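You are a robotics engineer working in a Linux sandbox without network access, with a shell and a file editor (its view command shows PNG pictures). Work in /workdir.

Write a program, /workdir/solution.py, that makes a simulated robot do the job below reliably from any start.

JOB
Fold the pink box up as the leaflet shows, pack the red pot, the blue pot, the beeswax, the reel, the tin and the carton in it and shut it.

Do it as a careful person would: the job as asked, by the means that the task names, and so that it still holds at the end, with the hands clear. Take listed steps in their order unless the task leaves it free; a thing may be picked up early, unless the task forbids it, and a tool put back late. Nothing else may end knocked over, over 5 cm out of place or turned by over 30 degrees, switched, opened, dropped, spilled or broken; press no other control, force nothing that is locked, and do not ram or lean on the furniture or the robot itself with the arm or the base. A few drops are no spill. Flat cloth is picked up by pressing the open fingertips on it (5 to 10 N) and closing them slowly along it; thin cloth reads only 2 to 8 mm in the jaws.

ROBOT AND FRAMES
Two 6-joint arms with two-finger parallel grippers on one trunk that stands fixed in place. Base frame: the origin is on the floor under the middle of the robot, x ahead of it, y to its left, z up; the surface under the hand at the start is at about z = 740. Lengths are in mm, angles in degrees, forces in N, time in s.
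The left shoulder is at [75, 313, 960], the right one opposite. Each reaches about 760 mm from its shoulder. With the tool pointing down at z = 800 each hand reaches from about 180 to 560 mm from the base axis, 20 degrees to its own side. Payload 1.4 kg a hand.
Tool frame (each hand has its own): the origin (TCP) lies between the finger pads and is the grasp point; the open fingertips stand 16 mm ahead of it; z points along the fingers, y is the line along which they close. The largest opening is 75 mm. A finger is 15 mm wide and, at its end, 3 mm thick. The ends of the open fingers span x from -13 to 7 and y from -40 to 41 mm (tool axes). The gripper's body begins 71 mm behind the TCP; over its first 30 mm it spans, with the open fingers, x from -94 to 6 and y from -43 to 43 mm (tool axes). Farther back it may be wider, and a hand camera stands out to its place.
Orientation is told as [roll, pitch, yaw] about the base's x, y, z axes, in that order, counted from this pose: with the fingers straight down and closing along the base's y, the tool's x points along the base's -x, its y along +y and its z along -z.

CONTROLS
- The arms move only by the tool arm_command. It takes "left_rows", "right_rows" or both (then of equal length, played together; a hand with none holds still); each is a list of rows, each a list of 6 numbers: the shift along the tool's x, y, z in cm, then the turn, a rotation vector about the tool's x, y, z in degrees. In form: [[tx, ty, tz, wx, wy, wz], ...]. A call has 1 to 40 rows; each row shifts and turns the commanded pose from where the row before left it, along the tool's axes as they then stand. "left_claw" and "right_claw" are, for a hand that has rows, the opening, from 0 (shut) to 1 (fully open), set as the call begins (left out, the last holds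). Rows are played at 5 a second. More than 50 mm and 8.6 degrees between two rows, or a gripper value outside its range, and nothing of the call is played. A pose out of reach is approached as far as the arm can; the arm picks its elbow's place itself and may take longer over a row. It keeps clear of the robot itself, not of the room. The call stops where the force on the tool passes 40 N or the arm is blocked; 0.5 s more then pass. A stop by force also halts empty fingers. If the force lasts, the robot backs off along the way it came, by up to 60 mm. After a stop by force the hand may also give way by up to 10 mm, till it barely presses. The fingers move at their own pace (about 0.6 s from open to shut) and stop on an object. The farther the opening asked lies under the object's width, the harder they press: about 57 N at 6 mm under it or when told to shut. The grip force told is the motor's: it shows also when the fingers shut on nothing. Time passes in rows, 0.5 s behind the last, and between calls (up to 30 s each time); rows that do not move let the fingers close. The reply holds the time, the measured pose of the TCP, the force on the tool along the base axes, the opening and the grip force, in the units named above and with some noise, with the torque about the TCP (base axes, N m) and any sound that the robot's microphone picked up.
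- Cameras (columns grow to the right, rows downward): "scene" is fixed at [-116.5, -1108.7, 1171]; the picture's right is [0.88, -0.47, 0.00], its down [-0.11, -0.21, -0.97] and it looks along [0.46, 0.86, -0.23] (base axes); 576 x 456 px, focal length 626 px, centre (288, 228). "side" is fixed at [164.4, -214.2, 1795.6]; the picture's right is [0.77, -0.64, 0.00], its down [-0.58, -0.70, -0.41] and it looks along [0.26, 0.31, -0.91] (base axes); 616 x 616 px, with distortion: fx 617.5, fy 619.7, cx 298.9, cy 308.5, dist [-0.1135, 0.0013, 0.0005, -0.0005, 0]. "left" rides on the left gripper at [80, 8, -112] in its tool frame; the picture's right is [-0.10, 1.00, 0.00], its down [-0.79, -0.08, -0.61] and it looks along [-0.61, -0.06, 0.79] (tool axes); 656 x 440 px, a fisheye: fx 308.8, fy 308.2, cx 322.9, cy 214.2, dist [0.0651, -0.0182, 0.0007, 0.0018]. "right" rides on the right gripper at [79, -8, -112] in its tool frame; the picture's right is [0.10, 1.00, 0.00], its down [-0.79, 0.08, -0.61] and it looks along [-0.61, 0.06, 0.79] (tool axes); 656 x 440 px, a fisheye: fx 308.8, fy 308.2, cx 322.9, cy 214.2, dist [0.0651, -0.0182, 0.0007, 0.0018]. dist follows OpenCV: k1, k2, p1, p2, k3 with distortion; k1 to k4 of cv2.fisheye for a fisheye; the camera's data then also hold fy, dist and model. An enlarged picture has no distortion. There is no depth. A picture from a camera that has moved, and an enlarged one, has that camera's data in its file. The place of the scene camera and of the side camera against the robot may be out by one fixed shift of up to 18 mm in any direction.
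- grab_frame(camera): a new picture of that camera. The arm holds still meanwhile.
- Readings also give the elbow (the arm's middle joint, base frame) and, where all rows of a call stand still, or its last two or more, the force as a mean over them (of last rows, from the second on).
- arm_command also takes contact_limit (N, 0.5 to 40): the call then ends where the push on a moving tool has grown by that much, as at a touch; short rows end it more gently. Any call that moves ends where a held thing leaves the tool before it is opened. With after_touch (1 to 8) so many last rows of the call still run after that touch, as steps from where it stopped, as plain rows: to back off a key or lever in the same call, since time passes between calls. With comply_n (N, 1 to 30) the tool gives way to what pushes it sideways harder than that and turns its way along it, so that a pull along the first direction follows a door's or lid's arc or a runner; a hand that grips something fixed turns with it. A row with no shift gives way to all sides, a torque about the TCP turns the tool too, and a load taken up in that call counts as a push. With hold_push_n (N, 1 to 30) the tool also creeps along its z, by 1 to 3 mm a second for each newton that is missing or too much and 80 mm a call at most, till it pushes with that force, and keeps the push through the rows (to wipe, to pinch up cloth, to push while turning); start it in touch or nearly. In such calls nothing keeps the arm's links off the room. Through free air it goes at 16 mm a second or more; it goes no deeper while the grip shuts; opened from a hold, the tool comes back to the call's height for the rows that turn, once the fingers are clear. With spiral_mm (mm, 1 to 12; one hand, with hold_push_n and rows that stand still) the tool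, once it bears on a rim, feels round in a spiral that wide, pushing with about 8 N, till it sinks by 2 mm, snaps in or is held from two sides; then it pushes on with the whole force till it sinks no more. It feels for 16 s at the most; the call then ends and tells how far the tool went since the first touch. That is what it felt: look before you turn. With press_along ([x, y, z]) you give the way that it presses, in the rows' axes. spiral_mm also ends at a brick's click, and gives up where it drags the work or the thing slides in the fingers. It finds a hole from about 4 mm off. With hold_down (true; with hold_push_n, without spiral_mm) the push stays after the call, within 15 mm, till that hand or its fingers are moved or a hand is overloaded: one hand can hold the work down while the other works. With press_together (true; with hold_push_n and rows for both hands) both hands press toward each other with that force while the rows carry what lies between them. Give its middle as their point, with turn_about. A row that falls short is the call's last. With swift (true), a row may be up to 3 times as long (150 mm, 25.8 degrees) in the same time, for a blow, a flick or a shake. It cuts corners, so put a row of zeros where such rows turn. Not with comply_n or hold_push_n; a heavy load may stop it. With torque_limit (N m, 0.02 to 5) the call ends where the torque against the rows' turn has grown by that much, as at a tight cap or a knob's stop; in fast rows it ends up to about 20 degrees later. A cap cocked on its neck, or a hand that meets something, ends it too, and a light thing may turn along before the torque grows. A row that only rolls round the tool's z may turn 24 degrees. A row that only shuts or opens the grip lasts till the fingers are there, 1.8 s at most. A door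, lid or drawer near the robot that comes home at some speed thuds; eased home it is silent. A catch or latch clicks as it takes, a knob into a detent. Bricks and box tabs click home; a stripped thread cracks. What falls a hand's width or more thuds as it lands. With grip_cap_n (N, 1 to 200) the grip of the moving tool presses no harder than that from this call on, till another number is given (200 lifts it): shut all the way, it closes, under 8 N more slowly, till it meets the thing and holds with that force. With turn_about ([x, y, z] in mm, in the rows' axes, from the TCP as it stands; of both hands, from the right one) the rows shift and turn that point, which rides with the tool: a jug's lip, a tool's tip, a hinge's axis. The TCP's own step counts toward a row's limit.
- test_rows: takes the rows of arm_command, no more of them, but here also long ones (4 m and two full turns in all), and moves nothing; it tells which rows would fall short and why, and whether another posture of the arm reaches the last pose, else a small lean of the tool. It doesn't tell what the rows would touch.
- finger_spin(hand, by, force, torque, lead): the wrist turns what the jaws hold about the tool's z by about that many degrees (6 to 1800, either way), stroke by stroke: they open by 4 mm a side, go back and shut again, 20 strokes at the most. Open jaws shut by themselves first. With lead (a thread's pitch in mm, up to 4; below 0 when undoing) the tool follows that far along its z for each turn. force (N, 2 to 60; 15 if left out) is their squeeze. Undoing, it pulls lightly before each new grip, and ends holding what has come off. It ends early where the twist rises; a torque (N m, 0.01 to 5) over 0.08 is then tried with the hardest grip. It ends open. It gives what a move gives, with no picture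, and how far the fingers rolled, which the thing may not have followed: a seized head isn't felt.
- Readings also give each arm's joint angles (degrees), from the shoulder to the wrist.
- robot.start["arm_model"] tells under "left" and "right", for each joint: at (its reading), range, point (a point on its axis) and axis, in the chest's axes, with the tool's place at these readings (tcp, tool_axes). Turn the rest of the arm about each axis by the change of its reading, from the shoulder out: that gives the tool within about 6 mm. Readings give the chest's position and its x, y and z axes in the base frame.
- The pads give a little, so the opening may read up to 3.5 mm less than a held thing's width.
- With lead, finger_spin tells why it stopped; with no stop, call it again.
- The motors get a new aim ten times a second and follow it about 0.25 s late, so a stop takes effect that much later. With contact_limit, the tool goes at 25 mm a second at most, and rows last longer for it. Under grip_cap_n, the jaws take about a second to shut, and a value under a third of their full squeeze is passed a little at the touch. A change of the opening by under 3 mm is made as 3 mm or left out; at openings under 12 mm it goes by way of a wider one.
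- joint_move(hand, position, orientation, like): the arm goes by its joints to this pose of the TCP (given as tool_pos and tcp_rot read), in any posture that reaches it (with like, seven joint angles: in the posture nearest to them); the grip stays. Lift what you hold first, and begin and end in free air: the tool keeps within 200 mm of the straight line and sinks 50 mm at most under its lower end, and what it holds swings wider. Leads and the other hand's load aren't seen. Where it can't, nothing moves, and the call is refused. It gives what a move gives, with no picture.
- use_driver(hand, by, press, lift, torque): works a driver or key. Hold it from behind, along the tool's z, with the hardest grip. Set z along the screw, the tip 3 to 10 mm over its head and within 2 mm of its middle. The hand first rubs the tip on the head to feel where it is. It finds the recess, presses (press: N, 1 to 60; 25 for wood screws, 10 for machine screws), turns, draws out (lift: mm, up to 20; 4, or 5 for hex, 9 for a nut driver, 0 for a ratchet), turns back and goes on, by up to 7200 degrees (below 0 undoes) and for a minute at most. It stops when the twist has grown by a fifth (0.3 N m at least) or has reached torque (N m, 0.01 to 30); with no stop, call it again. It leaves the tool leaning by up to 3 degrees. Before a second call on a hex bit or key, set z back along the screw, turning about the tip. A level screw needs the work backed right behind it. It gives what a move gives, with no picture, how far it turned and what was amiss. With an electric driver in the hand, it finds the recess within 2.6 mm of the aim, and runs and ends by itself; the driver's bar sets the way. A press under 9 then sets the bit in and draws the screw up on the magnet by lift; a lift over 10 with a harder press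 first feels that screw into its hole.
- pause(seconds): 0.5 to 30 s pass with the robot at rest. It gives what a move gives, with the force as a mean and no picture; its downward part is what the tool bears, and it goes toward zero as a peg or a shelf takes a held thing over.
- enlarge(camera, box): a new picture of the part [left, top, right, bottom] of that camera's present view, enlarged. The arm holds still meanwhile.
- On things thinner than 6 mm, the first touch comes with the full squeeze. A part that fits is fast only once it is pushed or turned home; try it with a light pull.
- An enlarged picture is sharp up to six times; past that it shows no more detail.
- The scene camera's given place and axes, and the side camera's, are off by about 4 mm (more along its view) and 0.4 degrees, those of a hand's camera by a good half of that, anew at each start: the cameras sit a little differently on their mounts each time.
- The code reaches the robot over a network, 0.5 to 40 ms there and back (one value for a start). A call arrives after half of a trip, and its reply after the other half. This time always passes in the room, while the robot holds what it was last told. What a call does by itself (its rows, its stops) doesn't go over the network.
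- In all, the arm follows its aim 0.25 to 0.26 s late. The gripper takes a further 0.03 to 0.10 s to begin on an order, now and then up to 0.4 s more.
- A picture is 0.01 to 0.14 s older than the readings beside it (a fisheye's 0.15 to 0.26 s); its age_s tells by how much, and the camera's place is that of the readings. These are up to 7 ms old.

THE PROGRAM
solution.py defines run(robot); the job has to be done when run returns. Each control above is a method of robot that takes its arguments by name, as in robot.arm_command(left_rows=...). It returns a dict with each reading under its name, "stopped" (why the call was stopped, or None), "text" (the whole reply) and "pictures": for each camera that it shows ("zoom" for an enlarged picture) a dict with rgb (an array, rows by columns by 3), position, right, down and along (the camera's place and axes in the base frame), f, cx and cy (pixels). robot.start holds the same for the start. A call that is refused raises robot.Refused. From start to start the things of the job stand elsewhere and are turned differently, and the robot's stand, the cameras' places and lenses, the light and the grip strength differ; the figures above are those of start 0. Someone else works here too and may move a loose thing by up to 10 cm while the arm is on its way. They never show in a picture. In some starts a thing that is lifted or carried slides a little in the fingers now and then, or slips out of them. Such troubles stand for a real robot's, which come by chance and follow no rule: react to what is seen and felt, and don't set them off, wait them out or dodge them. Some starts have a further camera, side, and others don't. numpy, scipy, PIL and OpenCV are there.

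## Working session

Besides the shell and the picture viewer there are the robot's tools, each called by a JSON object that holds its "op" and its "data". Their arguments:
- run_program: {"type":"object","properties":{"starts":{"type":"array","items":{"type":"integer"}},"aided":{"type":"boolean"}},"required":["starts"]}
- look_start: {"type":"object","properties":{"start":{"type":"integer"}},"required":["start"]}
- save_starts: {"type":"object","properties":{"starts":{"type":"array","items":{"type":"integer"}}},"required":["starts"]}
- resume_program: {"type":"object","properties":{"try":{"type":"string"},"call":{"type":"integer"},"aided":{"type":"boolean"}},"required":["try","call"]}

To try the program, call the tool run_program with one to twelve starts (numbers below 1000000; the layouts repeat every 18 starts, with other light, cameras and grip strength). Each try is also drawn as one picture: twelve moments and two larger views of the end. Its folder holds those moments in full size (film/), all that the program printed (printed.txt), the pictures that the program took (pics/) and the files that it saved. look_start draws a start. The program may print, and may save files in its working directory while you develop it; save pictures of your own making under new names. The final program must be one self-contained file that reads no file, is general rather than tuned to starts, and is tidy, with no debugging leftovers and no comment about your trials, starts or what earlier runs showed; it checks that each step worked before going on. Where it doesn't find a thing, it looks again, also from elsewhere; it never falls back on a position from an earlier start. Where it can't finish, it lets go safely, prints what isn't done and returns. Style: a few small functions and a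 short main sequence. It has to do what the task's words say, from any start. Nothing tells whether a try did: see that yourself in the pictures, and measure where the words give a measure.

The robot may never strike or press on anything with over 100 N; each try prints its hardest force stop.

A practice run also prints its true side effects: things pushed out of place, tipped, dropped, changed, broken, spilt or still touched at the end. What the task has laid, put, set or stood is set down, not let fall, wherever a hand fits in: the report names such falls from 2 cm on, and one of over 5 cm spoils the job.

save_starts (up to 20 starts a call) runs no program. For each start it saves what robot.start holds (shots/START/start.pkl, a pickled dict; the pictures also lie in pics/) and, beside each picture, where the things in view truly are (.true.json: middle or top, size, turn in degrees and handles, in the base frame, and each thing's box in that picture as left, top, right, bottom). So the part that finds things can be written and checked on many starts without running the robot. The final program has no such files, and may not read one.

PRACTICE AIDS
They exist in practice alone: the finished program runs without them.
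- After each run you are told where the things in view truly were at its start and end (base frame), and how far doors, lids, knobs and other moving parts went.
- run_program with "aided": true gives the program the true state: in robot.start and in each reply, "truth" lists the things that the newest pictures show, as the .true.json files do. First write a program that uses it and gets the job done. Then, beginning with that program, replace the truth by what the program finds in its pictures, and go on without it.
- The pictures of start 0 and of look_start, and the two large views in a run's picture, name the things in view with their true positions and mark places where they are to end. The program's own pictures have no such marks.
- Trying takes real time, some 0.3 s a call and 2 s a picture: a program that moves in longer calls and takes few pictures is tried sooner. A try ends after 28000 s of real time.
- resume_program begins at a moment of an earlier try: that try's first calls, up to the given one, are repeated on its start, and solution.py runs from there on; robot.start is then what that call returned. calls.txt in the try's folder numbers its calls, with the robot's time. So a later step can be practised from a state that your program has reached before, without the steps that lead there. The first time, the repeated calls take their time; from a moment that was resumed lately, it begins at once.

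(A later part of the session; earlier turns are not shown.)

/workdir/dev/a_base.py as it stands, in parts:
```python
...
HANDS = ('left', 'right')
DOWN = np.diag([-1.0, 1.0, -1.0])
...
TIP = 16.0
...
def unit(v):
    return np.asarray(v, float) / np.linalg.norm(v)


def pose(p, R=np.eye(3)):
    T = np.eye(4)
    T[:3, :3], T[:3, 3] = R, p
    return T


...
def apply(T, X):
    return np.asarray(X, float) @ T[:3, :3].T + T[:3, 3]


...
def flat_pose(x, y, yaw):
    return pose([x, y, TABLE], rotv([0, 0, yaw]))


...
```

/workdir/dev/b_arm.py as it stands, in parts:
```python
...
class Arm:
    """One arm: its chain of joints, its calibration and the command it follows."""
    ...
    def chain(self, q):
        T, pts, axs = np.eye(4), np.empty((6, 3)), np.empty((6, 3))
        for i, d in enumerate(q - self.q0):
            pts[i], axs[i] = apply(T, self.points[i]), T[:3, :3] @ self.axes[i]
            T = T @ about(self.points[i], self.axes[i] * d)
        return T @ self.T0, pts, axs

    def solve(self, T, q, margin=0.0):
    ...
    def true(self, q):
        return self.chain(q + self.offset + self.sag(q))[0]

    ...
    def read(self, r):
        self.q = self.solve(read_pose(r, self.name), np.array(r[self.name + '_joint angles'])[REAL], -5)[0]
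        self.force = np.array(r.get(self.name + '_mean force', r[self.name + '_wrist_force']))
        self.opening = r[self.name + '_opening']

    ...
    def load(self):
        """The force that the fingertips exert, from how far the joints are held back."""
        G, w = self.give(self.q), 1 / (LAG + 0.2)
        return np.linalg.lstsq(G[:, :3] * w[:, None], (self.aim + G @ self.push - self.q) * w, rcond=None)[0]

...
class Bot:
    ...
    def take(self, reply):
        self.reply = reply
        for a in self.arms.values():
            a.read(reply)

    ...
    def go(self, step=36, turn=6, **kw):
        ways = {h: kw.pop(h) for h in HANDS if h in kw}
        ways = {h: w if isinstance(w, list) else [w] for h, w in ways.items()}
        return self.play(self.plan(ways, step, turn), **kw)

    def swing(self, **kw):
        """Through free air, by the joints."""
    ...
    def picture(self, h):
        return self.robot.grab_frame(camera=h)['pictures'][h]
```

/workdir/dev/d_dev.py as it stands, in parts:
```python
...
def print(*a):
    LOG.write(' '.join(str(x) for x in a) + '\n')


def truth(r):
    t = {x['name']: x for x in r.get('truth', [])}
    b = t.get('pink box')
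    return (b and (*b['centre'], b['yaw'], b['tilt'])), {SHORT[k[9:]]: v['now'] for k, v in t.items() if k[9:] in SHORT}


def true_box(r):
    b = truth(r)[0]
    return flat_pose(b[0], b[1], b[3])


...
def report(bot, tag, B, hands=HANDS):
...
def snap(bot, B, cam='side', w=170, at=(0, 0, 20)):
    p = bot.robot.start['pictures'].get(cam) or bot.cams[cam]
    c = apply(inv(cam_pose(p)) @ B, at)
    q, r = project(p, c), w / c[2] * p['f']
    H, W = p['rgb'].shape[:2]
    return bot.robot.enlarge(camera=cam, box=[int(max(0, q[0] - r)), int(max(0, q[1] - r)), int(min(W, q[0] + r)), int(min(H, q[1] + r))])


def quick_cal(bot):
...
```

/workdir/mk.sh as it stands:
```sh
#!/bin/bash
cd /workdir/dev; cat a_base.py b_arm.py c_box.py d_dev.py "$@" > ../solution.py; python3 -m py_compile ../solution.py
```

```bash
cd /workdir && cat dev/c_box.py dev/d_dev.py dev/e3.py mont.py
```

```text
CARD = 3.0


def mirrored(half):
    return half + [(-u, v) for u, v in half[::-1]]


def blank():
    """The blank's panels: parent, a point on the crease, its axis, the outline and the outline's creased sides."""
    panels = {
        'base': (None, (0, 0), (1, 0), mirrored([(76.5, 81.5), (76.5, -81.5)]), {0, 1, 2, 3}),
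        'front': ('base', (0, -81.5), (-1, 0), mirrored([(78, -81.5), (78, -129.5)]), {1, 3}),
        'top': ('front', (0, -129.5), (-1, 0), mirrored([(73.4, -129.5), (73.4, -135.5)]), {1, 3}),
        'inner': ('top', (0, -135.5), (-1, 0), mirrored([(73.2, -135.5), (71, -182.7), (57.5, -182.7), (57.5, -185.7), (26, -185.7), (26, -182.7)]), {11}),
        'back': ('base', (0, 81.5), (1, 0), mirrored([(76.5, 129.5), (76.5, 81.5)]), {1, 3}),
        'lid': ('back', (0, 129.5), (1, 0), mirrored([(72.2, 283), (72.2, 129.5)]), {0, 1, 2, 3}),
        'flap': ('lid', (0, 283), (1, 0), mirrored([(55.7, 322.6), (67.5, 283)]), {1}),
    }
    for s, n in ((1, '+'), (-1, '-')):
        for name, parent, point, axis, outline, creased in (
                ('side', 'base', (76.5, 0), (0, -s), [(76.5, 78.7), (124.3, 78.7), (124.3, -78.5), (76.5, -78.5)], {0, 2, 3}),
                ('fear', 'side' + n, (0, -78.5), (-1, 0), [(79.7, -78.5), (122.7, -78.5), (122.7, -118.7), (112.8, -138), (79.7, -138)], {0}),
                ('bear', 'side' + n, (0, 78.7), (1, 0), [(79.7, 78.7), (122.7, 78.7), (122.7, 113.6), (112.6, 134), (79.7, 134)], {0}),
                ('wing', 'lid', (72.2, 0), (0, -s), [(72.2, 276), (112.2, 261), (112.2, 180.4), (106.4, 168), (98, 155), (89.6, 144), (83, 139), (72.2, 136.7)], {7})):
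            panels[name + n] = (parent, (s * point[0], point[1]), axis, [(s * u, v) for u, v in outline], creased)
    return panels


PANELS = blank()
NAMES = list(PANELS)
SLOTS = [[(s * 23.8, -72.9), (s * 60.3, -72.9), (s * 60.3, -77.5), (s * 23.8, -77.5)] for s in (1, -1)]


def panel_poses(angles):
    out = {'base': np.eye(4)}
    for n, (parent, point, axis, _, _) in PANELS.items():
        if parent:
            out[n] = out[parent] @ about(np.array([*point, CARD / 2]), np.array([*axis, 0]) * angles.get(n, 0.0))
    return out


def cut_edges(spacing=4.0):
    """Points on the cut edges of the flat blank, with outward normals and their panel's number."""
    out = []
    shapes = [(i, p[3], p[4], 1) for i, p in enumerate(PANELS.values())] + [(0, s, (), -1) for s in SLOTS]
    for i, outline, creased, sign in shapes:
        P = np.array(outline, float)
        sign *= np.sign(cv2.contourArea(P.astype(np.float32), True))
        for j, (a, b) in enumerate(zip(P, np.roll(P, -1, 0))):
            length = np.linalg.norm(b - a)
            if j not in creased and length > 4:
                t, k = (b - a) / length, max(1, int((length - 2) / spacing))
                out += [[*(a + t * (1 + (m + 0.5) / k * (length - 2))), sign * t[1], -sign * t[0], i] for m in range(k)]
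    out = np.array(out)
    zero = np.zeros((len(out), 1))
    return np.hstack([out[:, :2], zero]), np.hstack([out[:, 2:4], zero]), out[:, 4].astype(int)


EDGE_P, EDGE_N, EDGE_PANEL = cut_edges()


def inside(outline, P):
    A = np.array(outline, float)
    B = np.roll(A, -1, 0)
    x, y = P[:, :1], P[:, 1:2]
    cross = ((A[:, 1] > y) != (B[:, 1] > y)) & (x < A[:, 0] + (y - A[:, 1]) * (B[:, 0] - A[:, 0]) / (B[:, 1] - A[:, 1] + 1e-9))
    return cross.sum(1) % 2 == 1


class View:
    """A picture made ready for finding the border of pink card."""

    def __init__(self, pic):
        self.pic = pic
        f = pic['rgb'].astype(np.float32)
        self.pink = np.dstack([f[..., 0] + f[..., 2] - 2 * f[..., 1], f.mean(2)])
        dark = (cv2.GaussianBlur(f, (0, 0), 1.5).max(2) < 75).astype(np.uint8)
        self.dark = cv2.dilate(cv2.morphologyEx(dark, cv2.MORPH_OPEN, np.ones((9, 9), np.uint8)), np.ones((9, 9), np.uint8))

    def border(self, q, n, reach):
        s = np.arange(-reach - 3, reach + 3.01, 0.5)
        g = (q[:, None] + n[:, None] * s[None, :, None] - 0.5).astype(np.float32)
        m, light = cv2.remap(self.pink, g[..., 0], g[..., 1], cv2.INTER_LINEAR).transpose(2, 0, 1)
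        d = np.zeros_like(m)
        d[:, 2:-2] = m[:, :-4] + m[:, 1:-3] - m[:, 3:-1] - m[:, 4:]
        score = d * (np.roll(m / (light + 8), 5, 1) > 0.2) * np.exp(-0.5 * (s / reach) ** 2)
        i, k = np.arange(len(q)), score[:, 6:-6].argmax(1) + 6
        w = np.maximum(np.stack([d[i, k + j] for j in range(-3, 4)], 1) - 0.3 * d[i, k][:, None], 0)
        found = q + n * (s[k] + 0.5 * (w @ np.arange(-3, 4)) / (w.sum(1) + 1e-6))[:, None]
        ok = (score[i, k] > 0.45 * np.maximum(m[i, k - 5], 15)) & self.free(found)
        return found, ok

    def free(self, q):
        H, W = self.dark.shape
        ok = (q[:, 0] > 4) & (q[:, 0] < W - 4) & (q[:, 1] > 4) & (q[:, 1] < H - 4)
        ok[ok] = self.dark[q[ok, 1].astype(int), q[ok, 0].astype(int)] == 0
        return ok

    def match(self, C, angles, reach):
        """Edge points of the model (C: the camera in the box's frame) paired with pixels."""
        poses = panel_poses(angles)
        T = np.array([poses[n] for n in NAMES])
        eye = np.array([apply(inv(t), C[:3, 3]) for t in T])
        P = EDGE_P + np.outer(eye[EDGE_PANEL, 2] > CARD / 2, [0, 0, CARD])
        X, N = place(T, P, EDGE_PANEL), np.einsum('nij,nj->ni', T[EDGE_PANEL, :3, :3], EDGE_N)
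        sight = eye[EDGE_PANEL] - P
        seen = np.abs(sight[:, 2]) > 0.1 * np.linalg.norm(sight, axis=1)
        for i, n in enumerate(NAMES):
            L = apply(inv(T[i]), X)
            t = (CARD / 2 - L[:, 2]) / (eye[i, 2] - L[:, 2])
            seen &= ~((t > 0) & (t < 1) & (EDGE_PANEL != i) & inside(PANELS[n][3], L + t[:, None] * (eye[i] - L)))
        K = inv(C)
        q = project(self.pic, apply(K, X))
        seen &= self.free(q) & (apply(K, X)[:, 2] > 10)
        k = np.flatnonzero(seen)
        if not len(k):
            return P[k], k, q[k], q[k], k
        t = project(self.pic, apply(K, X[k] + np.cross(N[k], T[EDGE_PANEL[k], :3, 2]))) - q[k]
        n = t[:, ::-1] * [-1, 1] / np.linalg.norm(t, axis=1)[:, None]
        n *= np.sign(((project(self.pic, apply(K, X[k] + N[k])) - q[k]) * n).sum(1))[:, None]
        found, ok = self.border(q[k], n, reach)
        return P[k][ok], EDGE_PANEL[k][ok], found[ok], n[ok], EDGE_PANEL[k]

    def misfit(self, C, T, matched):
        P, panel, found, n, _ = matched
        return ((project(self.pic, apply(inv(C), place(T, P, panel))) - found) * n).sum(1)


def place(T, P, panel):
    return np.einsum('nij,nj->ni', T[panel, :3, :3], P) + T[panel, :3, 3]


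def stack(angles):
    poses = panel_poses(angles)
    return np.array([poses[n] for n in NAMES])


def nudge(x):
    return pose(x[:3], rotv(x[3:6]))


def fit_flat(view, C):
    """The camera's pose against the flat blank, from a rough one."""
    T = stack({})
    for reach in (40, 30, 20, 12, 8, 5, 3, 3):
        m = view.match(C, {}, reach)
        s = least_squares(lambda x: np.r_[view.misfit(C @ nudge(x), T, m), x / [6, 6, 6, 4, 4, 4] * reach / 8],
                          np.zeros(6), loss='cauchy', f_scale=max(0.5, reach / 6), max_nfev=12)
        C = C @ nudge(s.x)
    return C, m, s.fun[:-6]


import pickle, sys
np.set_printoptions(suppress=True, precision=1, linewidth=170)
LOG = open('log.txt', 'w', buffering=1)
SHORT = {'left side': 'side-', 'right side': 'side+', 'left front ear': 'fear-', 'right front ear': 'fear+', 'left back ear': 'bear-', 'right back ear': 'bear+',
         'left lid wing': 'wing-', 'right lid wing': 'wing+', 'front wall': 'front', 'wall top': 'top', 'inner wall': 'inner', 'back wall': 'back', 'lid': 'lid', 'lid flap': 'flap'}


def print(*a):
    LOG.write(' '.join(str(x) for x in a) + '\n')


def truth(r):
    t = {x['name']: x for x in r.get('truth', [])}
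    b = t.get('pink box')
    return (b and (*b['centre'], b['yaw'], b['tilt'])), {SHORT[k[9:]]: v['now'] for k, v in t.items() if k[9:] in SHORT}


def true_box(r):
    b = truth(r)[0]
    return flat_pose(b[0], b[1], b[3])


def tip_pose(p, yaw, lean=(0, 0), at=(0, 0, TIP)):
    """lean: where the fingers point, as degrees toward +x and +y."""
    R = rotv([lean[1], -lean[0], 0]) @ rpy(0, 0, yaw)
    return pose(np.asarray(p, float) - R @ at, R)


def report(bot, tag, B, hands=HANDS):
    s = f'{tag:10s} t={bot.reply["time_s"]:.0f}'
    for h in hands:
        a = bot.arms[h]
        n, g = apply(inv(B) @ a.now, [0, 0, TIP]), apply(inv(B) @ a.goal, [0, 0, TIP])
        s += f' | {h[0]} tip {n} d {n - g} F {-B[:3, :3].T @ a.force} L {B[:3, :3].T @ a.load} o{a.opening:.0f}'
    b, ang = truth(bot.reply)
    print(s, '|', b, {k: round(v) for k, v in ang.items() if abs(v) > .5})


def snap(bot, B, cam='side', w=170, at=(0, 0, 20)):
    p = bot.robot.start['pictures'].get(cam) or bot.cams[cam]
    c = apply(inv(cam_pose(p)) @ B, at)
    q, r = project(p, c), w / c[2] * p['f']
    H, W = p['rgb'].shape[:2]
    return bot.robot.enlarge(camera=cam, box=[int(max(0, q[0] - r)), int(max(0, q[1] - r)), int(min(W, q[0] + r)), int(min(H, q[1] + r))])


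def quick_cal(bot):
    B = true_box(bot.robot.start)
    c = B[:2, 3]
    bot.swing(left=pose([260, 400, 960], DOWN), right=pose([260, -400, 960], DOWN), left_claw=0, right_claw=0)
    shots = {h: [] for h in HANDS}
    for yaw, lean, p in ((30, (0, 0), (300, 130, 880)), (100, (0, -20), (290, 110, 810)), (0, (20, 0), (420, 130, 800)), (70, (15, -15), (430, 110, 860)), (50, (25, 15), (350, 170, 810))):
        bot.swing(**{h: tip_pose([p[0], s * p[1] + c[1] * .5, p[2]], -s * yaw, (lean[0], s * lean[1])) for h, s in zip(HANDS, (1, -1))}, hold=1)
        for h in HANDS:
            arm = bot.arms[h]
            v = View(bot.picture(h))
            C, m, r = fit_flat(v, inv(B) @ arm.now @ arm.mount)
            shots[h].append((arm.q, C))
    for h in HANDS:
        arm, mount = bot.arms[h], bot.arms[h].mount

        def f(x):
            arm.offset, arm.mount = x[:6], mount @ nudge(x[6:])
            D = [inv(arm.true(q) @ arm.mount) @ B @ C for q, C in shots[h]]
            return np.r_[np.ravel([np.r_[d[:3, 3], 4 * vec(d[:3, :3])] for d in D]), x[:6] / 2, x[6:9] / 2, x[9:] / .25]
        s = least_squares(f, np.zeros(12))
        print(h, s.x, np.sqrt((f(s.x)[:-12] ** 2).mean()).round(2))
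    return B


def run(robot):
    bot = Bot(robot)
    B = quick_cal(bot)
    bot.swing(left=pose([260, 400, 900], DOWN))
    arm = bot.arms['right']
    def R(z, phi, f=0, w=66, u=63, v=-20):
        T = B @ tip_pose([u, v, z], 90, (phi, 0), at=(0, w / 2 + 1, TIP))
        F = np.array([0, 0, -f])
        return T, np.r_[F, np.cross(T[:3, :3] @ [0, w / 2, 0], F)]
    for cap, press in ((7, 12), (12, 18), (18, 24)):
        B = true_box(bot.reply)
        bot.go(right=R(60, -3), right_claw=66 / 75)
        bot.go(right=R(10, -3), step=15)
        bot.go(right=R(3, -4, 4), hold=2, step=3)
        bot.go(right=R(3, -3, press), hold=2, step=3)
        report(bot, 'down', B, ['right'])
        bot.go(right=R(3, -3, press), hold=8, right_claw=0, grip_cap_n=cap)
        report(bot, 'shut', B, ['right'])
        print(bot.reply['right_grip_force'])
        bot.picture('right')
        for phi in (0, 5, 10, 15, 20, 25, 30, 35, 40, 45):
            B = true_box(bot.reply)
            bot.go(right=R(3, phi, press, arm.opening), hold=2, step=3, turn=2)
            report(bot, f'R phi{phi}', B, ['right'])
            if arm.opening < 20: break
            if phi in (20, 40):
                snap(bot, B, 'scene'); bot.picture('right')
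        ok = arm.opening > 20
        bot.go(right=R(3, phi, 3, arm.opening), hold=2, right_claw=1)
        report(bot, 'open', B, ['right'])
        bot.go(right=R(70, 20), hold=2, step=5)
        report(bot, 'rel', B, ['right'])
        if ok: break
    for i in range(3):
        bot.take(robot.pause(seconds=5))
        report(bot, 'wait', B, [])
    snap(bot, B, 'scene'); bot.picture('right')
import sys,glob
from PIL import Image
d=sorted(glob.glob(f'runs/{sys.argv[1]}*'))[int(sys.argv[5]) if len(sys.argv)>5 else 0]
pat=sys.argv[2] if len(sys.argv)>2 else 'zoom'
fs=sorted(glob.glob(f'{d}/pics/*{pat}.png'))
if len(sys.argv)>3 and sys.argv[3]!='all': fs=eval(f'fs[{sys.argv[3]}]') if ':' in sys.argv[3] else [fs[int(i)] for i in sys.argv[3].split(',')]
w=int(sys.argv[4]) if len(sys.argv)>4 else 400
ims=[Image.open(f) for f in fs]; ims=[i.resize((w,int(i.height*w/i.width))) for i in ims]
c=min(len(ims),1650//w); h=max(i.height for i in ims)
W=Image.new('RGB',(w*c,h*((len(ims)+c-1)//c)))
for k,i in enumerate(ims): W.paste(i,(w*(k%c),h*(k//c)))
W.save('pics/m1.png'); print([f.split('/')[-1][:-4] for f in fs])
```

View /workdir/start0/pics/000_side.png

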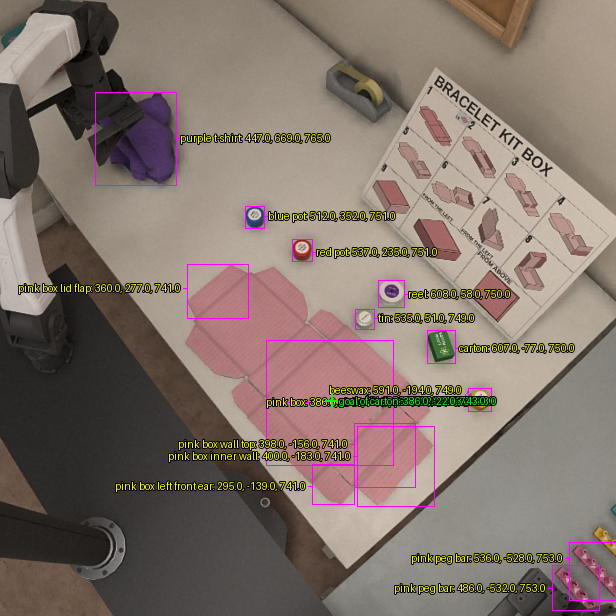

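View /workdir/start0/pics/000_scene.png

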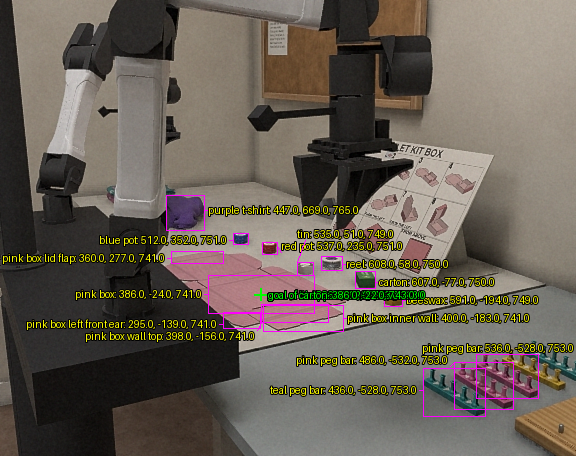

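```bash
cd /workdir && ls runs runs/011_start12 runs/011_start12/film; cat runs/011_start12/log.txt | cut -c1-220; python3 -c "
import json
d=json.load(open('shots/0/pics/000_side.true.json'))
for t in (d if isinstance(d,list) else d.get('things',d)): print(t)
" | cut -c1-400
```

```text
runs:
002_start1
003_start3
004_start0
005_start0
005_start5
006_start3
007_start0
008_start0
009_start0
010_start5
011_start12

runs/011_start12:
calls.txt
film
film.png
log.txt
pics
printed.txt
solution.py

runs/011_start12/film:
00_0s.png
01_14s.png
02_25s.png
03_37s.png
04_52s.png
05_66s.png
06_78s.png
07_93s.png
08_107s.png
09_113s.png
10_129s.png
11_140s.png
left [ 0.9 -0.8  1.2 -1.7  1.5 -0.1 -0.2 -0.7 -1.8  0.2 -0.  -0. ] 0.75
right [-1.4  1.3 -1.6  2.2 -1.2  0.8  1.2 -2.2  2.4 -0.   0.1  0. ] 1.09
down       t=30 | r tip [ 93.4 -23.3  -0.3] d [-3.5 -3.2 -1.5] F [  1.6  -0.8 -11.2] L [  1.6   0.3 -11.6] o65 | (285.0, -112.0, 741.0, -23.0, 0) {}
shut       t=37 | r tip [ 96.2 -22.5  -0.4] d [-0.7 -2.4 -1.6] F [ -0.7  -1.4 -10.3] L [  1.    0.2 -10.9] o56 | (286.0, -112.0, 741.0, -23.0, 0) {'side+': 1}
7.5
R phi0     t=39 | r tip [ 93.7 -21.7   1. ] d [ 1.9 -1.6 -2. ] F [ -2.6  -2.1 -10.4] L [ 0.6  0.3 -9. ] o55 | (285.0, -112.0, 741.0, -23.0, 0) {'side+': 3}
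R phi5     t=40 | r tip [ 93.7 -20.8   4.4] d [ 2.2 -0.7 -1.1] F [ -3.3  -2.  -10.5] L [ 0.4  0.2 -9.2] o55 | (285.0, -112.0, 741.0, -23.0, 0) {'side+': 10}
R phi10    t=42 | r tip [ 92.7 -20.4   6.8] d [ 1.6 -0.4 -1.2] F [ -2.9  -1.6 -11.6] L [ 0.2  0.1 -8.4] o55 | (285.0, -112.0, 741.0, -23.0, 0) {'side+': 15}
R phi15    t=44 | r tip [ 85.9 -21.    6.5] d [-4.6 -0.9 -3.9] F [-1.  -1.9 -8.7] L [ 0.6 -0.4 -7.1] o29 | (287.0, -112.0, 741.0, -23.0, 0) {}
R phi20    t=46 | r tip [ 73.2 -20.9   2.4] d [-4.3 -0.8 -5.9] F [-1.4 -2.  -7.1] L [-0.4 -0.8 -7.7] o0 | (291.0, -115.0, 741.0, -22.0, 0) {}
open       t=48 | r tip [ 88.2 -16.4  19.5] d [24.3  3.6 16.2] F [-3.7 -0.2 -6.7] L [-4.   0.8 -7. ] o74 | (278.0, -106.0, 741.0, -23.0, 0) {}
rel        t=52 | r tip [ 94.5 -19.1  81.4] d [-0.4  1.  -0.2] F [-0.1 -0.2  1.7] L [-0.3 -0.3  0.9] o75 | (269.0, -102.0, 741.0, -24.0, 0) {}
down       t=59 | r tip [ 93.7 -23.8  -0.8] d [-3.2 -3.8 -2.1] F [  2.4  -1.3 -16.1] L [  2.2   0.2 -16.3] o64 | (269.0, -102.0, 741.0, -24.0, 0) {}
shut       t=66 | r tip [ 95.3 -23.9  -0.6] d [-1.5 -3.8 -1.8] F [  0.   -1.2 -15.6] L [  1.9   0.3 -16.1] o59 | (270.0, -103.0, 741.0, -24.0, 0) {}
10.7
R phi0     t=68 | r tip [ 92.4 -22.3   0.6] d [-1.  -2.2 -2.4] F [ -2.4  -2.8 -16.7] L [  1.7   0.  -13.2] o59 | (270.0, -103.0, 741.0, -24.0, 0) {'side+': 3}
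R phi5     t=69 | r tip [ 91.4 -22.    3.5] d [-1.9 -1.9 -2.2] F [ -2.7  -2.3 -16.8] L [  2.    0.3 -13.4] o59 | (270.0, -103.0, 741.0, -24.0, 0) {'side+': 9}
R phi10    t=71 | r tip [ 90.  -21.4   6.4] d [-2.8 -1.3 -1.8] F [ -2.4  -2.3 -17.2] L [  1.6  -0.1 -13.1] o58 | (270.0, -103.0, 741.0, -24.0, 0) {'side+': 16}
R phi15    t=73 | r tip [ 88.7 -21.3   8.9] d [-3.3 -1.2 -1.9] F [ -1.5  -2.5 -17.9] L [  1.3  -0.  -12.4] o58 | (270.0, -103.0, 741.0, -24.0, 0) {'side+': 22}
R phi20    t=74 | r tip [ 87.2 -21.   11.5] d [-3.8 -1.  -1.7] F [ -1.1  -2.  -18.5] L [  1.4   0.1 -13.2] o57 | (270.0, -103.0, 741.0, -24.0, 0) {'side+': 28}
R phi25    t=76 | r tip [ 81.3 -21.   10.2] d [-8.4 -1.  -5.3] F [ -0.4  -1.5 -15.5] L [  1.8  -0.6 -12.9] o39 | (270.0, -103.0, 741.0, -24.0, 0) {'side+': 10}
R phi30    t=78 | r tip [ 68.2 -21.3   1.6] d [-12.4  -1.2 -11.6] F [  2.2  -1.2 -18.3] L [  2.8  -1.1 -15.1] o0 | (275.0, -106.0, 741.0, -23.0, 0) {'side+': 10}
open       t=81 | r tip [ 91.5 -18.6  25.8] d [27.6  1.5 22.3] F [ -4.9   0.6 -10.8] L [-5.2  0.6 -9.6] o74 | (271.0, -103.0, 741.0, -23.0, 0) {'side+': 10}
rel        t=85 | r tip [ 94.7 -20.   84.2] d [-0.2  0.   2.6] F [ 0.3 -0.4  1.9] L [ 0.2 -0.  -0.2] o75 | (254.0, -93.0, 741.0, -25.0, 0) {'side+': 10}
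down       t=93 | r tip [ 94.2 -23.3  -1.2] d [-2.7 -3.3 -2.4] F [  2.2  -1.6 -21.6] L [  2.9   0.2 -22.5] o65 | (254.0, -93.0, 741.0, -25.0, 0) {'side+': 10}
shut       t=101 | r tip [ 93.5 -23.5  -0.9] d [-3.4 -3.4 -2.1] F [  1.3  -0.8 -21.9] L [  2.9   0.  -21.3] o60 | (255.0, -94.0, 741.0, -25.0, 0) {'side+': 10}
15.6
R phi0     t=102 | r tip [ 90.4 -21.9  -0.2] d [-3.6 -1.9 -3.2] F [ -2.2  -2.7 -22.3] L [  3.3  -0.  -19.6] o60 | (255.0, -94.0, 741.0, -25.0, 0) {'side+': 12}
R phi5     t=104 | r tip [ 89.1 -22.2   2.5] d [-4.8 -2.1 -3.2] F [ -1.7  -2.6 -22.8] L [  3.2   0.  -18.3] o60 | (255.0, -94.0, 741.0, -25.0, 0) {'side+': 18}
R phi10    t=105 | r tip [ 86.9 -22.9   5.1] d [-6.5 -2.8 -3.3] F [ -1.7  -2.9 -22.3] L [  2.9  -0.  -17.3] o59 | (255.0, -94.0, 741.0, -25.0, 0) {'side+': 25}
R phi15    t=107 | r tip [ 87.3 -21.2   8.2] d [-5.  -1.1 -2.6] F [ -1.8  -2.  -22.2] L [  2.1  -0.3 -17.3] o55 | (255.0, -94.0, 741.0, -25.0, 0) {'side+': 32}
R phi20    t=108 | r tip [ 89.6 -20.7   9.6] d [-0.3 -0.7 -3.2] F [ -2.3  -1.8 -20.5] L [ -0.3  -0.5 -16.3] o46 | (253.0, -93.0, 741.0, -25.0, 0) {'side+': 33}
R phi25    t=110 | r tip [ 89.7 -21.1  11. ] d [ 5.2 -1.  -2. ] F [ -4.2  -1.2 -20.1] L [ -3.   -0.3 -16. ] o45 | (253.0, -93.0, 741.0, -25.0, 0) {'side+': 39}
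R phi30    t=112 | r tip [ 87.4 -21.8  12.2] d [ 4.3 -1.7 -2.5] F [ -2.9  -1.3 -24.3] L [ -2.4  -0.5 -18.8] o44 | (253.0, -93.0, 741.0, -25.0, 0) {'side+': 44}
R phi35    t=113 | r tip [ 86.  -21.5  13.5] d [ 4.2 -1.4 -2.7] F [ -3.2  -1.7 -23.6] L [ -2.5  -0.7 -19.6] o44 | (253.0, -93.0, 741.0, -25.0, 0) {'side+': 49}
R phi40    t=115 | r tip [ 84.6 -21.2  15. ] d [ 4.  -1.1 -2.7] F [ -3.8  -1.3 -23.4] L [ -2.8  -1.  -20.1] o44 | (253.0, -93.0, 741.0, -25.0, 0) {'side+': 54}
R phi45    t=116 | r tip [ 84.7 -21.   15.1] d [ 5.5 -0.9 -4.1] F [ -2.6  -1.2 -24.6] L [-10.5   0.9  -6.6] o44 | (253.0, -93.0, 741.0, -25.0, 0) {'side+': 54}
open       t=120 | r tip [ 95.7 -19.7  30.4] d [16.5  0.4 11.2] F [-0.9 -1.9 -8.7] L [-11.    0.8   3.9] o74 | (253.0, -93.0, 741.0, -25.0, 0) {'side+': 26}
rel        t=124 | r tip [103.4 -20.7  80.7] d [ 8.5 -0.6 -0.9] F [ 0.3 -0.8  1.1] L [-3.   2.5 11.2] o75 | (244.0, -89.0, 741.0, -27.0, 0) {'side+': 26}
wait       t=129 | (244.0, -89.0, 741.0, -27.0, 0) {'side+': 26}
wait       t=135 | (244.0, -89.0, 741.0, -27.0, 0) {'side+': 26}
wait       t=140 | (244.0, -89.0, 741.0, -27.0, 0) {'side+': 26}
{'name': 'pink box', 'centre': [386.0, -24.0, 741.0], 'size': [153.0, 163.0, 3.0], 'yaw': 5.0, 'tilt': 0, 'foot_top_z': [740.0, 743.0], 'box': [266, 340, 393, 465]}
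{'name': 'red pot', 'centre': [537.0, 235.0, 751.0], 'size': [38.0, 38.0, 22.0], 'yaw': -177.0, 'tilt': 0, 'foot_top_z': [740.0, 762.0], 'box': [292, 239, 312, 261]}
{'name': 'pink box inside', 'top': [386.0, -22.0, 743.0], 'size': [126.0, 126.0], 'yaw': 5.0}
{'name': 'blue pot', 'centre': [512.0, 352.0, 751.0], 'size': [38.0, 38.0, 22.0], 'yaw': 20.0, 'tilt': 0, 'foot_top_z': [740.0, 762.0], 'box': [245, 206, 264, 228]}
{'name': 'beeswax', 'centre': [591.0, -194.0, 749.0], 'size': [35.0, 40.0, 18.0], 'yaw': 19.0, 'tilt': 0, 'foot_top_z': [740.0, 758.0], 'box': [468, 388, 491, 411]}
{'name': 'reel', 'centre': [608.0, 58.0, 750.0], 'size': [46.0, 46.0, 20.0], 'yaw': 126.0, 'tilt': 0, 'foot_top_z': [740.0, 760.0], 'box': [378, 280, 404, 307]}
{'name': 'tin', 'centre': [535.0, 51.0, 749.0], 'size': [35.0, 35.0, 19.0], 'yaw': -180.0, 'tilt': 0, 'foot_top_z': [740.0, 759.0], 'box': [355, 309, 374, 329]}
{'name': 'carton', 'centre': [607.0, -77.0, 750.0], 'size': [50.0, 34.0, 21.0], 'yaw': 64.0, 'tilt': 0, 'foot_top_z': [740.0, 761.0], 'box': [427, 330, 455, 363]}
{'name': 'purple t-shirt', 'centre': [447.0, 669.0, 765.0], 'corners': [[552.0, 754.0, 744.0], [395.0, 778.0, 744.0], [383.0, 581.0, 748.0], [449.0, 550.0, 758.0]], 'top_z': 814.0, 'own_corners': [[380.0, 667.0, 742.0], [446.0, 644.0, 767.0], [424.0, 749.0, 741.0], [426.0, 591.0, 741.0]], 'lies_open': 0.2, 'neck': [517.0, 741.0, 741.0], 'box': [95, 92, 176, 185]}
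{'name': 'teal peg bar', 'centre': [436.0, -528.0, 753.0], 'size': [99.0, 16.0, 26.0], 'yaw': -87.0, 'tilt': 0, 'foot_top_z': [740.0, 766.0]}
{'name': 'pink peg bar', 'centre': [486.0, -532.0, 753.0], 'size': [99.0, 16.0, 26.0], 'yaw': 88.0, 'tilt': 0, 'foot_top_z': [740.0, 766.0], 'box': [552, 565, 599, 610]}
{'name': 'pink box lid flap', 'centre': [360.0, 277.0, 741.0], 'handles': [[359.0, 290.0, 741.0]], 'moves': 'turns', 'axis': [1.0, 0.09, 0.0], 'pivot': [362.0, 258.0, 741.0], 'now': 0.0, 'shut_open': [90.0, 0.0], 'box': [187, 264, 248, 318]}
{'name': 'pink peg bar', 'centre': [536.0, -528.0, 753.0], 'size': [99.0, 16.0, 26.0], 'yaw': -89.0, 'tilt': 0, 'foot_top_z': [740.0, 766.0], 'box': [569, 542, 622, 600]}
{'name': 'pink box inner wall', 'centre': [400.0, -183.0, 741.0], 'handles': [[401.0, -199.0, 741.0]], 'moves': 'turns', 'axis': [-1.0, -0.09, 0.0], 'pivot': [398.0, -159.0, 741.0], 'now': 0.0, 'shut_open': [90.0, 0.0], 'box': [357, 426, 434, 506]}
{'name': 'pink box left front ear', 'centre': [295.0, -139.0, 741.0], 'handles': [[307.0, -161.0, 741.0]], 'moves': 'turns', 'axis': [-1.0, -0.09, 0.0], 'pivot': [292.0, -110.0, 741.0], 'now': -0.0, 'shut_open': [90.0, 0.0], 'box': [312, 464, 354, 504]}
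{'name': 'pink box wall top', 'centre': [398.0, -156.0, 741.0], 'moves': 'turns', 'axis': [-1.0, -0.09, 0.0], 'pivot': [397.0, -153.0, 741.0], 'now': -0.0, 'shut_open': [90.0, 0.0], 'box': [354, 423, 415, 487]}
```

```bash
cd /workdir && cat > dev/off.py <<'EOF'
import pickle, json, sys
exec(open('/workdir/dev/a_base.py').read()); exec(open('/workdir/dev/b_arm.py').read()); exec(open('/workdir/dev/c_box.py').read())
np.set_printoptions(suppress=True, precision=1, linewidth=170)
def start(n): return pickle.load(open(f'/workdir/shots/{n}/start.pkl','rb'))
def things(n):
    out={}
    import glob
    for f in glob.glob(f'/workdir/shots/{n}/pics/*.true.json'):
        d=json.load(open(f))
        for t in (d if isinstance(d,list) else d.get('things',d)): out.setdefault(t['name'],t)
    return out
EOF
cat > /tmp/t1.py <<'EOF'
exec(open('/workdir/dev/off.py').read())
s=start(0); a=Arm(s,'right')
for q in ([0,30,90,70,90,0],[0,60,90,70,90,0]):
    T,p,x=a.chain(np.array(q,float)); print(q); print(np.c_[p,x]); print(T)
ITEMS=['red pot','blue pot','beeswax','reel','tin','carton']
for n in range(18):
    t=things(n); b=t['pink box']
    print(n,b['centre'][:2],b['yaw'],'|',' '.join('%d,%d'%tuple(t[i]['centre'][:2]) if i in t else '-' for i in ITEMS), '|', [ (k,v['centre'][:2]) for k,v in t.items() if k not in ITEMS and not k.startswith('pink box') and 'centre' in v and abs(v['centre'][1])<520])
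EOF
python3 /tmp/t1.py
```

```text
[0, 30, 90, 70, 90, 0]
[[  60.  -300.   919.1    0.     0.     1. ]
 [  80.  -300.   960.    -0.     1.     0. ]
 [ 212.  -299.9 1188.7   -0.     1.     0. ]
 [ 454.2 -300.  1118.1   -0.     1.    -0. ]
 [ 480.2 -300.  1038.3   -1.    -0.     0.2]
 [ 435.2 -300.  1010.5   -0.2    0.    -1. ]]
[[  -1.    -0.    -0.2  369.1]
 [  -0.     1.     0.  -300. ]
 [   0.2    0.    -1.   889.1]
 [   0.     0.     0.     1. ]]
[0, 60, 90, 70, 90, 0]
[[  60.  -300.   919.1    0.     0.     1. ]
 [  80.  -300.   960.    -0.     1.     0. ]
 [ 308.7 -299.9 1092.    -0.     1.    -0. ]
 [ 483.1 -300.   909.8   -0.     1.    -0. ]
 [ 465.8 -300.   827.7   -0.8   -0.     0.6]
 [ 412.8 -300.   826.1   -0.6    0.    -0.8]]
[[  -0.8   -0.    -0.6  294.9]
 [  -0.     1.     0.  -300. ]
 [   0.6    0.    -0.8  754. ]
 [   0.     0.     0.     1. ]]
0 [386.0, -24.0] 5.0 | 537,235 512,352 591,-194 608,58 535,51 607,-77 | []
1 [385.0, -34.0] -15.0 | 639,81 632,-15 605,-109 597,172 530,-170 640,-225 | []
2 [446.0, -51.0] -13.0 | 702,137 625,-87 581,-231 727,-65 650,-266 575,-318 | []
3 [401.0, 26.0] 29.0 | 600,360 676,117 611,-129 589,82 605,296 639,-10 | []
4 [369.0, -75.0] -10.0 | 560,60 561,-37 541,-313 577,238 576,-145 666,-89 | []
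5 [372.0, 26.0] -12.0 | 597,183 603,39 510,-207 564,111 611,-105 537,-111 | []
6 [391.0, -122.0] 20.0 | 603,-155 656,-3 564,-310 617,156 617,-226 563,-53 | [('purple t-shirt', [447.0, 519.0])]
7 [412.0, -73.0] 14.0 | 551,137 646,150 608,-199 554,213 645,-263 617,-20 | []
8 [324.0, 175.0] 8.0 | 560,324 518,-55 541,-195 422,-47 593,135 611,-126 | []
9 [319.0, -103.0] -27.0 | 523,231 585,121 546,-232 559,-3 618,-243 573,-173 | []
10 [385.0, -80.0] 35.0 | 520,87 618,-32 597,-348 644,39 636,-142 597,-238 | [('purple t-shirt', [447.0, 519.0])]
11 [307.0, 42.0] -12.0 | 547,51 491,-21 432,-231 560,-120 303,-294 479,-148 | []
12 [285.0, -112.0] -23.0 | 505,179 501,-157 439,-246 536,-9 536,-76 546,-291 | []
13 [424.0, -62.0] 14.0 | 666,247 684,-33 643,-243 586,102 755,-243 690,-113 | []
14 [288.0, -92.0] 17.0 | 436,96 499,-81 481,-156 466,20 560,40 500,-267 | [('purple t-shirt', [347.0, 519.0])]
15 [404.0, 57.0] 10.0 | 595,-12 632,244 653,-191 719,375 609,-107 610,83 | []
16 [462.0, -127.0] -166.0 | 476,275 627,-89 689,-218 616,245 667,145 596,100 | []
17 [349.0, -269.0] 24.0 | 406,26 499,-97 435,-55 482,64 568,-268 557,-331 | [('purple t-shirt', [347.0, 519.0])]
```

```bash
cd /workdir && cat >> dev/off.py <<'EOF'

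def hand_points(w=0):
    P=[]
    for s in (1,-1):
        for x,t,z in ((5.5,1.7,16),(-5.5,1.7,16),(6,5,0),(-15,5,0),(6,6.5,-10),(-26,6.5,-10),(6,15,-34),(-48,15,-34),(6,24,-52),(-94,10,-55)):
            P.append((x,s*(w/2+t),z))
        P+=[(x,s*43,z) for x in (8,-94,-45) for z in (-71,-88)]
    P+=[(-44+29*np.cos(a),29*np.sin(a),z) for a in np.arange(8)*np.pi/4 for z in (-110,-150,-195)]
    P+=[(88+a,b,-118+c) for a in (-20,20) for b in (-25,25) for c in (-20,20)]
    return np.array(P,float)
def body(arm,q,w=0):
    """points with radii"""
    T,p,x=arm.chain(q)
    H=apply(T,hand_points(w))
    j5=p[4]+x[4]*((apply(T,[-44,0,-170])-p[4])@x[4])*0
    S=[(p[2]+t*(p[3]-p[2]),32) for t in np.linspace(0,1,7)]+[(p[4],35),(p[3],38)]
    return np.vstack([np.c_[H,np.zeros(len(H))],[[*a,r] for a,r in S]])
def plate_gap(S):
    d=np.c_[S[:,0]-170, np.abs(S[:,1])-425, np.maximum(S[:,2]-885,0*S[:,2]-1e3)]
    out=np.linalg.norm(np.maximum(d,0),axis=1)+np.minimum(d.max(1),0)
    return (out-S[:,3]).min()
def ik(arm,T,seed=None):
    best=None
    for s in ([seed] if seed is not None else [])+[np.array([a,50,80,40,90,r],float) for a in (np.degrees(np.arctan2(T[1,3]-arm.points[0][1],T[0,3]-60)),) for r in (0,70,-70)]:
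        q,e=arm.solve(T,s)
        if best is None or e<best[1]: best=(q,e)
        if e<.5: break
    q,e=best
    return q,(np.minimum(q-arm.lo,arm.hi-q).min() if e<.5 else -e)
def frame(y,z,tip):
    y,z=unit(y),unit(z)
    return pose(np.asarray(tip)-TIP*z,np.array([np.cross(y,z),y,z]).T)
EOF
cat > /tmp/t2.py <<'EOF'
exec(open('/workdir/dev/off.py').read())
s0=start(0); arms={h:Arm(s0,h) for h in HANDS}
Z=np.array([0,0,1.])
for xc,yc,yaw in ((370,0,0),(340,0,0),(400,0,0),(370,60,0),(370,0,-15),(370,0,15)):
  B=flat_pose(xc,yc,yaw)
  for h in HANDS:
   for s in (1,-1):
    res=[]
    for beta in (-25,-12,0,12,25):
     best=None
     for flip in (1,-1):
      o=np.array([s,0,0.]); e=np.array([0,1. if h=='left' else -1.,0]); q=None; last=-9; pg=999; mm=999
      for phi in range(0,66,5):
        f=np.radians(phi); b=np.radians(beta)
        n=np.cos(f)*o+np.sin(f)*Z; up=-np.sin(f)*o+np.cos(f)*Z
        w=max(3,70-phi*2)
        T=B@frame(flip*n,-(np.cos(b)*up+np.sin(b)*e),o*(76.5-(15 if phi<30 else 2))+n*w/2+[0,0,3])
        q,m=ik(arms[h],T,q); g=plate_gap(body(arms[h],q,w))
        if m<4 or g<10: break
        last=phi; pg=min(pg,g); mm=min(mm,m)
      if best is None or last>best[0]: best=(last,flip,pg,mm,'p' if g<10 else 'r')
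     res.append('b%d:%d(f%d %s)'%(beta,best[0],best[1],best[4]))
    print((xc,yc,yaw),h,s,*res)
EOF
time python3 /tmp/t2.py
```

```text
(370, 0, 0) left 1 b-25:-9(f1 r) b-12:-9(f1 r) b0:65(f1 r) b12:65(f1 r) b25:65(f1 r)
(370, 0, 0) left -1 b-25:5(f-1 r) b-12:20(f-1 r) b0:30(f-1 r) b12:40(f-1 r) b25:50(f-1 r)
(370, 0, 0) right 1 b-25:-9(f1 r) b-12:-9(f1 r) b0:65(f-1 r) b12:65(f-1 r) b25:65(f-1 r)
(370, 0, 0) right -1 b-25:5(f1 r) b-12:20(f1 r) b0:30(f1 r) b12:40(f1 r) b25:50(f1 r)
(340, 0, 0) left 1 b-25:-9(f1 r) b-12:-9(f1 r) b0:65(f1 r) b12:60(f1 p) b25:55(f1 p)
(340, 0, 0) left -1 b-25:10(f-1 r) b-12:25(f-1 r) b0:35(f-1 r) b12:45(f-1 r) b25:55(f-1 r)
(340, 0, 0) right 1 b-25:-9(f1 r) b-12:-9(f1 r) b0:65(f-1 r) b12:60(f-1 p) b25:55(f-1 p)
(340, 0, 0) right -1 b-25:10(f1 r) b-12:25(f1 r) b0:35(f1 r) b12:45(f1 r) b25:55(f1 r)
(400, 0, 0) left 1 b-25:-9(f1 r) b-12:-9(f1 r) b0:-9(f1 r) b12:65(f1 r) b25:65(f1 r)
(400, 0, 0) left -1 b-25:0(f-1 r) b-12:15(f-1 r) b0:25(f-1 r) b12:35(f-1 r) b25:45(f-1 r)
(400, 0, 0) right 1 b-25:-9(f1 r) b-12:-9(f1 r) b0:-9(f1 r) b12:65(f-1 r) b25:65(f-1 r)
(400, 0, 0) right -1 b-25:0(f1 r) b-12:15(f1 r) b0:25(f1 r) b12:35(f1 r) b25:45(f1 r)
(370, 60, 0) left 1 b-25:-9(f1 r) b-12:65(f1 r) b0:65(f1 r) b12:65(f1 r) b25:65(f1 r)
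(370, 60, 0) left -1 b-25:20(f-1 r) b-12:30(f-1 r) b0:40(f-1 r) b12:45(f-1 r) b25:50(f-1 r)
(370, 60, 0) right 1 b-25:-9(f1 r) b-12:-9(f1 r) b0:-9(f1 r) b12:-9(f1 r) b25:65(f-1 r)
(370, 60, 0) right -1 b-25:-9(f1 r) b-12:5(f1 r) b0:20(f1 r) b12:35(f1 r) b25:50(f1 r)
(370, 0, -15) left 1 b-25:-9(f1 r) b-12:0(f-1 r) b0:65(f-1 r) b12:65(f1 r) b25:65(f1 r)
(370, 0, -15) left -1 b-25:15(f-1 r) b-12:20(f-1 r) b0:30(f-1 r) b12:35(f-1 r) b25:45(f1 r)
(370, 0, -15) right 1 b-25:-9(f1 r) b-12:-9(f1 r) b0:65(f-1 r) b12:65(f-1 r) b25:65(f-1 r)
(370, 0, -15) right -1 b-25:-9(f1 r) b-12:20(f1 r) b0:35(f1 r) b12:50(f1 r) b25:65(f1 r)
(370, 0, 15) left 1 b-25:-9(f1 r) b-12:-9(f1 r) b0:65(f1 r) b12:65(f1 r) b25:65(f1 r)
(370, 0, 15) left -1 b-25:-9(f1 r) b-12:20(f-1 r) b0:35(f-1 r) b12:50(f-1 r) b25:65(f-1 r)
(370, 0, 15) right 1 b-25:-9(f1 r) b-12:0(f1 r) b0:65(f1 r) b12:65(f1 r) b25:65(f1 r)
(370, 0, 15) right -1 b-25:15(f1 r) b-12:20(f1 r) b0:30(f1 r) b12:35(f1 r) b25:45(f-1 r)
real	0m6.663s
user	0m6.544s
sys	0m0.111s
```

```bash
cd /workdir && cat >> dev/a_base.py <<'EOF'


def tool_at(tip, y, z):
    """The tool's pose from the place between its fingertips, its closing line and its pointing way."""
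    z = unit(z)
    y = unit(y - z * np.dot(y, z))
    return pose(np.asarray(tip) - TIP * z, np.array([np.cross(y, z), y, z]).T)


def sin(a):
    return np.sin(np.radians(a))


def cos(a):
    return np.cos(np.radians(a))
EOF
cat > dev/e4.py <<'EOF'

UP = np.array([0, 0, 1.0])

def run(robot):
    bot = Bot(robot)
    B = quick_cal(bot)
    bot.swing(left=pose([260, 400, 900], DOWN))
    h, arm = 'right', bot.arms['right']
    o, e, beta = np.array([1., 0, 0]), np.array([0, -1., 0]), 12
    def R(a, w, phi, f=0, lift=0):
        n, up = cos(phi) * o + sin(phi) * UP, cos(phi) * UP - sin(phi) * o
        A = o * (76.5 - a) + [0, 0, 3 + 5.5 * sin(beta)]
        T = B @ tool_at(A + n * (w / 2 + 1) + up * lift, -n, -cos(beta) * up - sin(beta) * e)
        F = np.array([0, 0, -f])
        return T, np.r_[F, np.cross(B[:3, :3] @ (-n * w / 2), F)]
    def width(a, th, phi):
        return a * cos(phi) + 48 * cos(th - phi)
    for stroke in range(4):
        B = true_box(bot.reply)
        th = truth(bot.reply)[1]['side+']
        a = min(70 - 48 * cos(th), 40)
        p0 = -3 if th < 8 else 0
        bot.go(right=R(a, 75, p0, 0, 70), right_claw=1)
        bot.go(right=R(a, 75, p0, 0, 8), step=15)
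        bot.go(right=R(a, 75, p0, 26), hold=2, step=3)
        report(bot, 'down', B, [h])
        bot.go(right=R(a, width(a, th, 0), p0, 26), hold=6, right_claw=0, grip_cap_n=13)
        report(bot, 'shut', B, [h]); print(bot.reply['right_grip_force'])
        for phi in (10, 20, 25, 30, 35, 40):
            bot.go(right=R(a, arm.opening - 3, phi, 26), hold=2, step=3, turn=2)
            report(bot, f'phi{phi}', B, [h])
            if arm.opening < 25: break
        snap(bot, B, 'scene'); bot.picture(h)
        if arm.opening < 25 and truth(bot.reply)[1]['side+'] > 80: break
        w = arm.opening
        bot.go(right=R(a, w, phi, 8), hold=1)
        bot.go(right=R(a, w + 10, 10, 5), hold=1, right_claw=min(1, (w + 20) / 75), grip_cap_n=200)
        bot.go(right=R(a, 70, 5, 0, 6), hold=1, right_claw=1)
        bot.go(right=R(a, 75, 0, 0, 70))
        report(bot, 'rel', B, [h])
    for target in (30, 40, 50, 60, 70):
        B = true_box(bot.reply)
        bot.go(right=R(2.5, 3, phi, 10), hold=3, right_claw=0, grip_cap_n=200)
        report(bot, 'pinch', B, [h])
        bot.go(right=R(2.5, 3, target, 10), hold=3, turn=3)
        report(bot, f'over{target}', B, [h]); print(bot.reply['right_ft_torque'])
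        snap(bot, B, 'scene')
        phi = target - 50
        bot.go(right=R(2.5, 3, phi, 4), hold=2, turn=3)
        print(bot.reply['right_ft_torque'])
        bot.go(right=R(2.5, 3, phi, 0, 8), hold=4, right_claw=.5)
        report(bot, 'rest', B, [h])
        phi = truth(bot.reply)[1]['side+'] - 90
        bot.go(right=R(2.5, 3, phi, 0, 5), hold=4, right_claw=.1)
    bot.go(right=R(2.5, 3, phi, 0, 80))
    for i in range(3):
        bot.take(robot.pause(seconds=20))
        report(bot, 'wait', B, [])
    snap(bot, B, 'scene'); bot.picture('right')
EOF
./mk.sh e4.py
```

```text
(no output)
```

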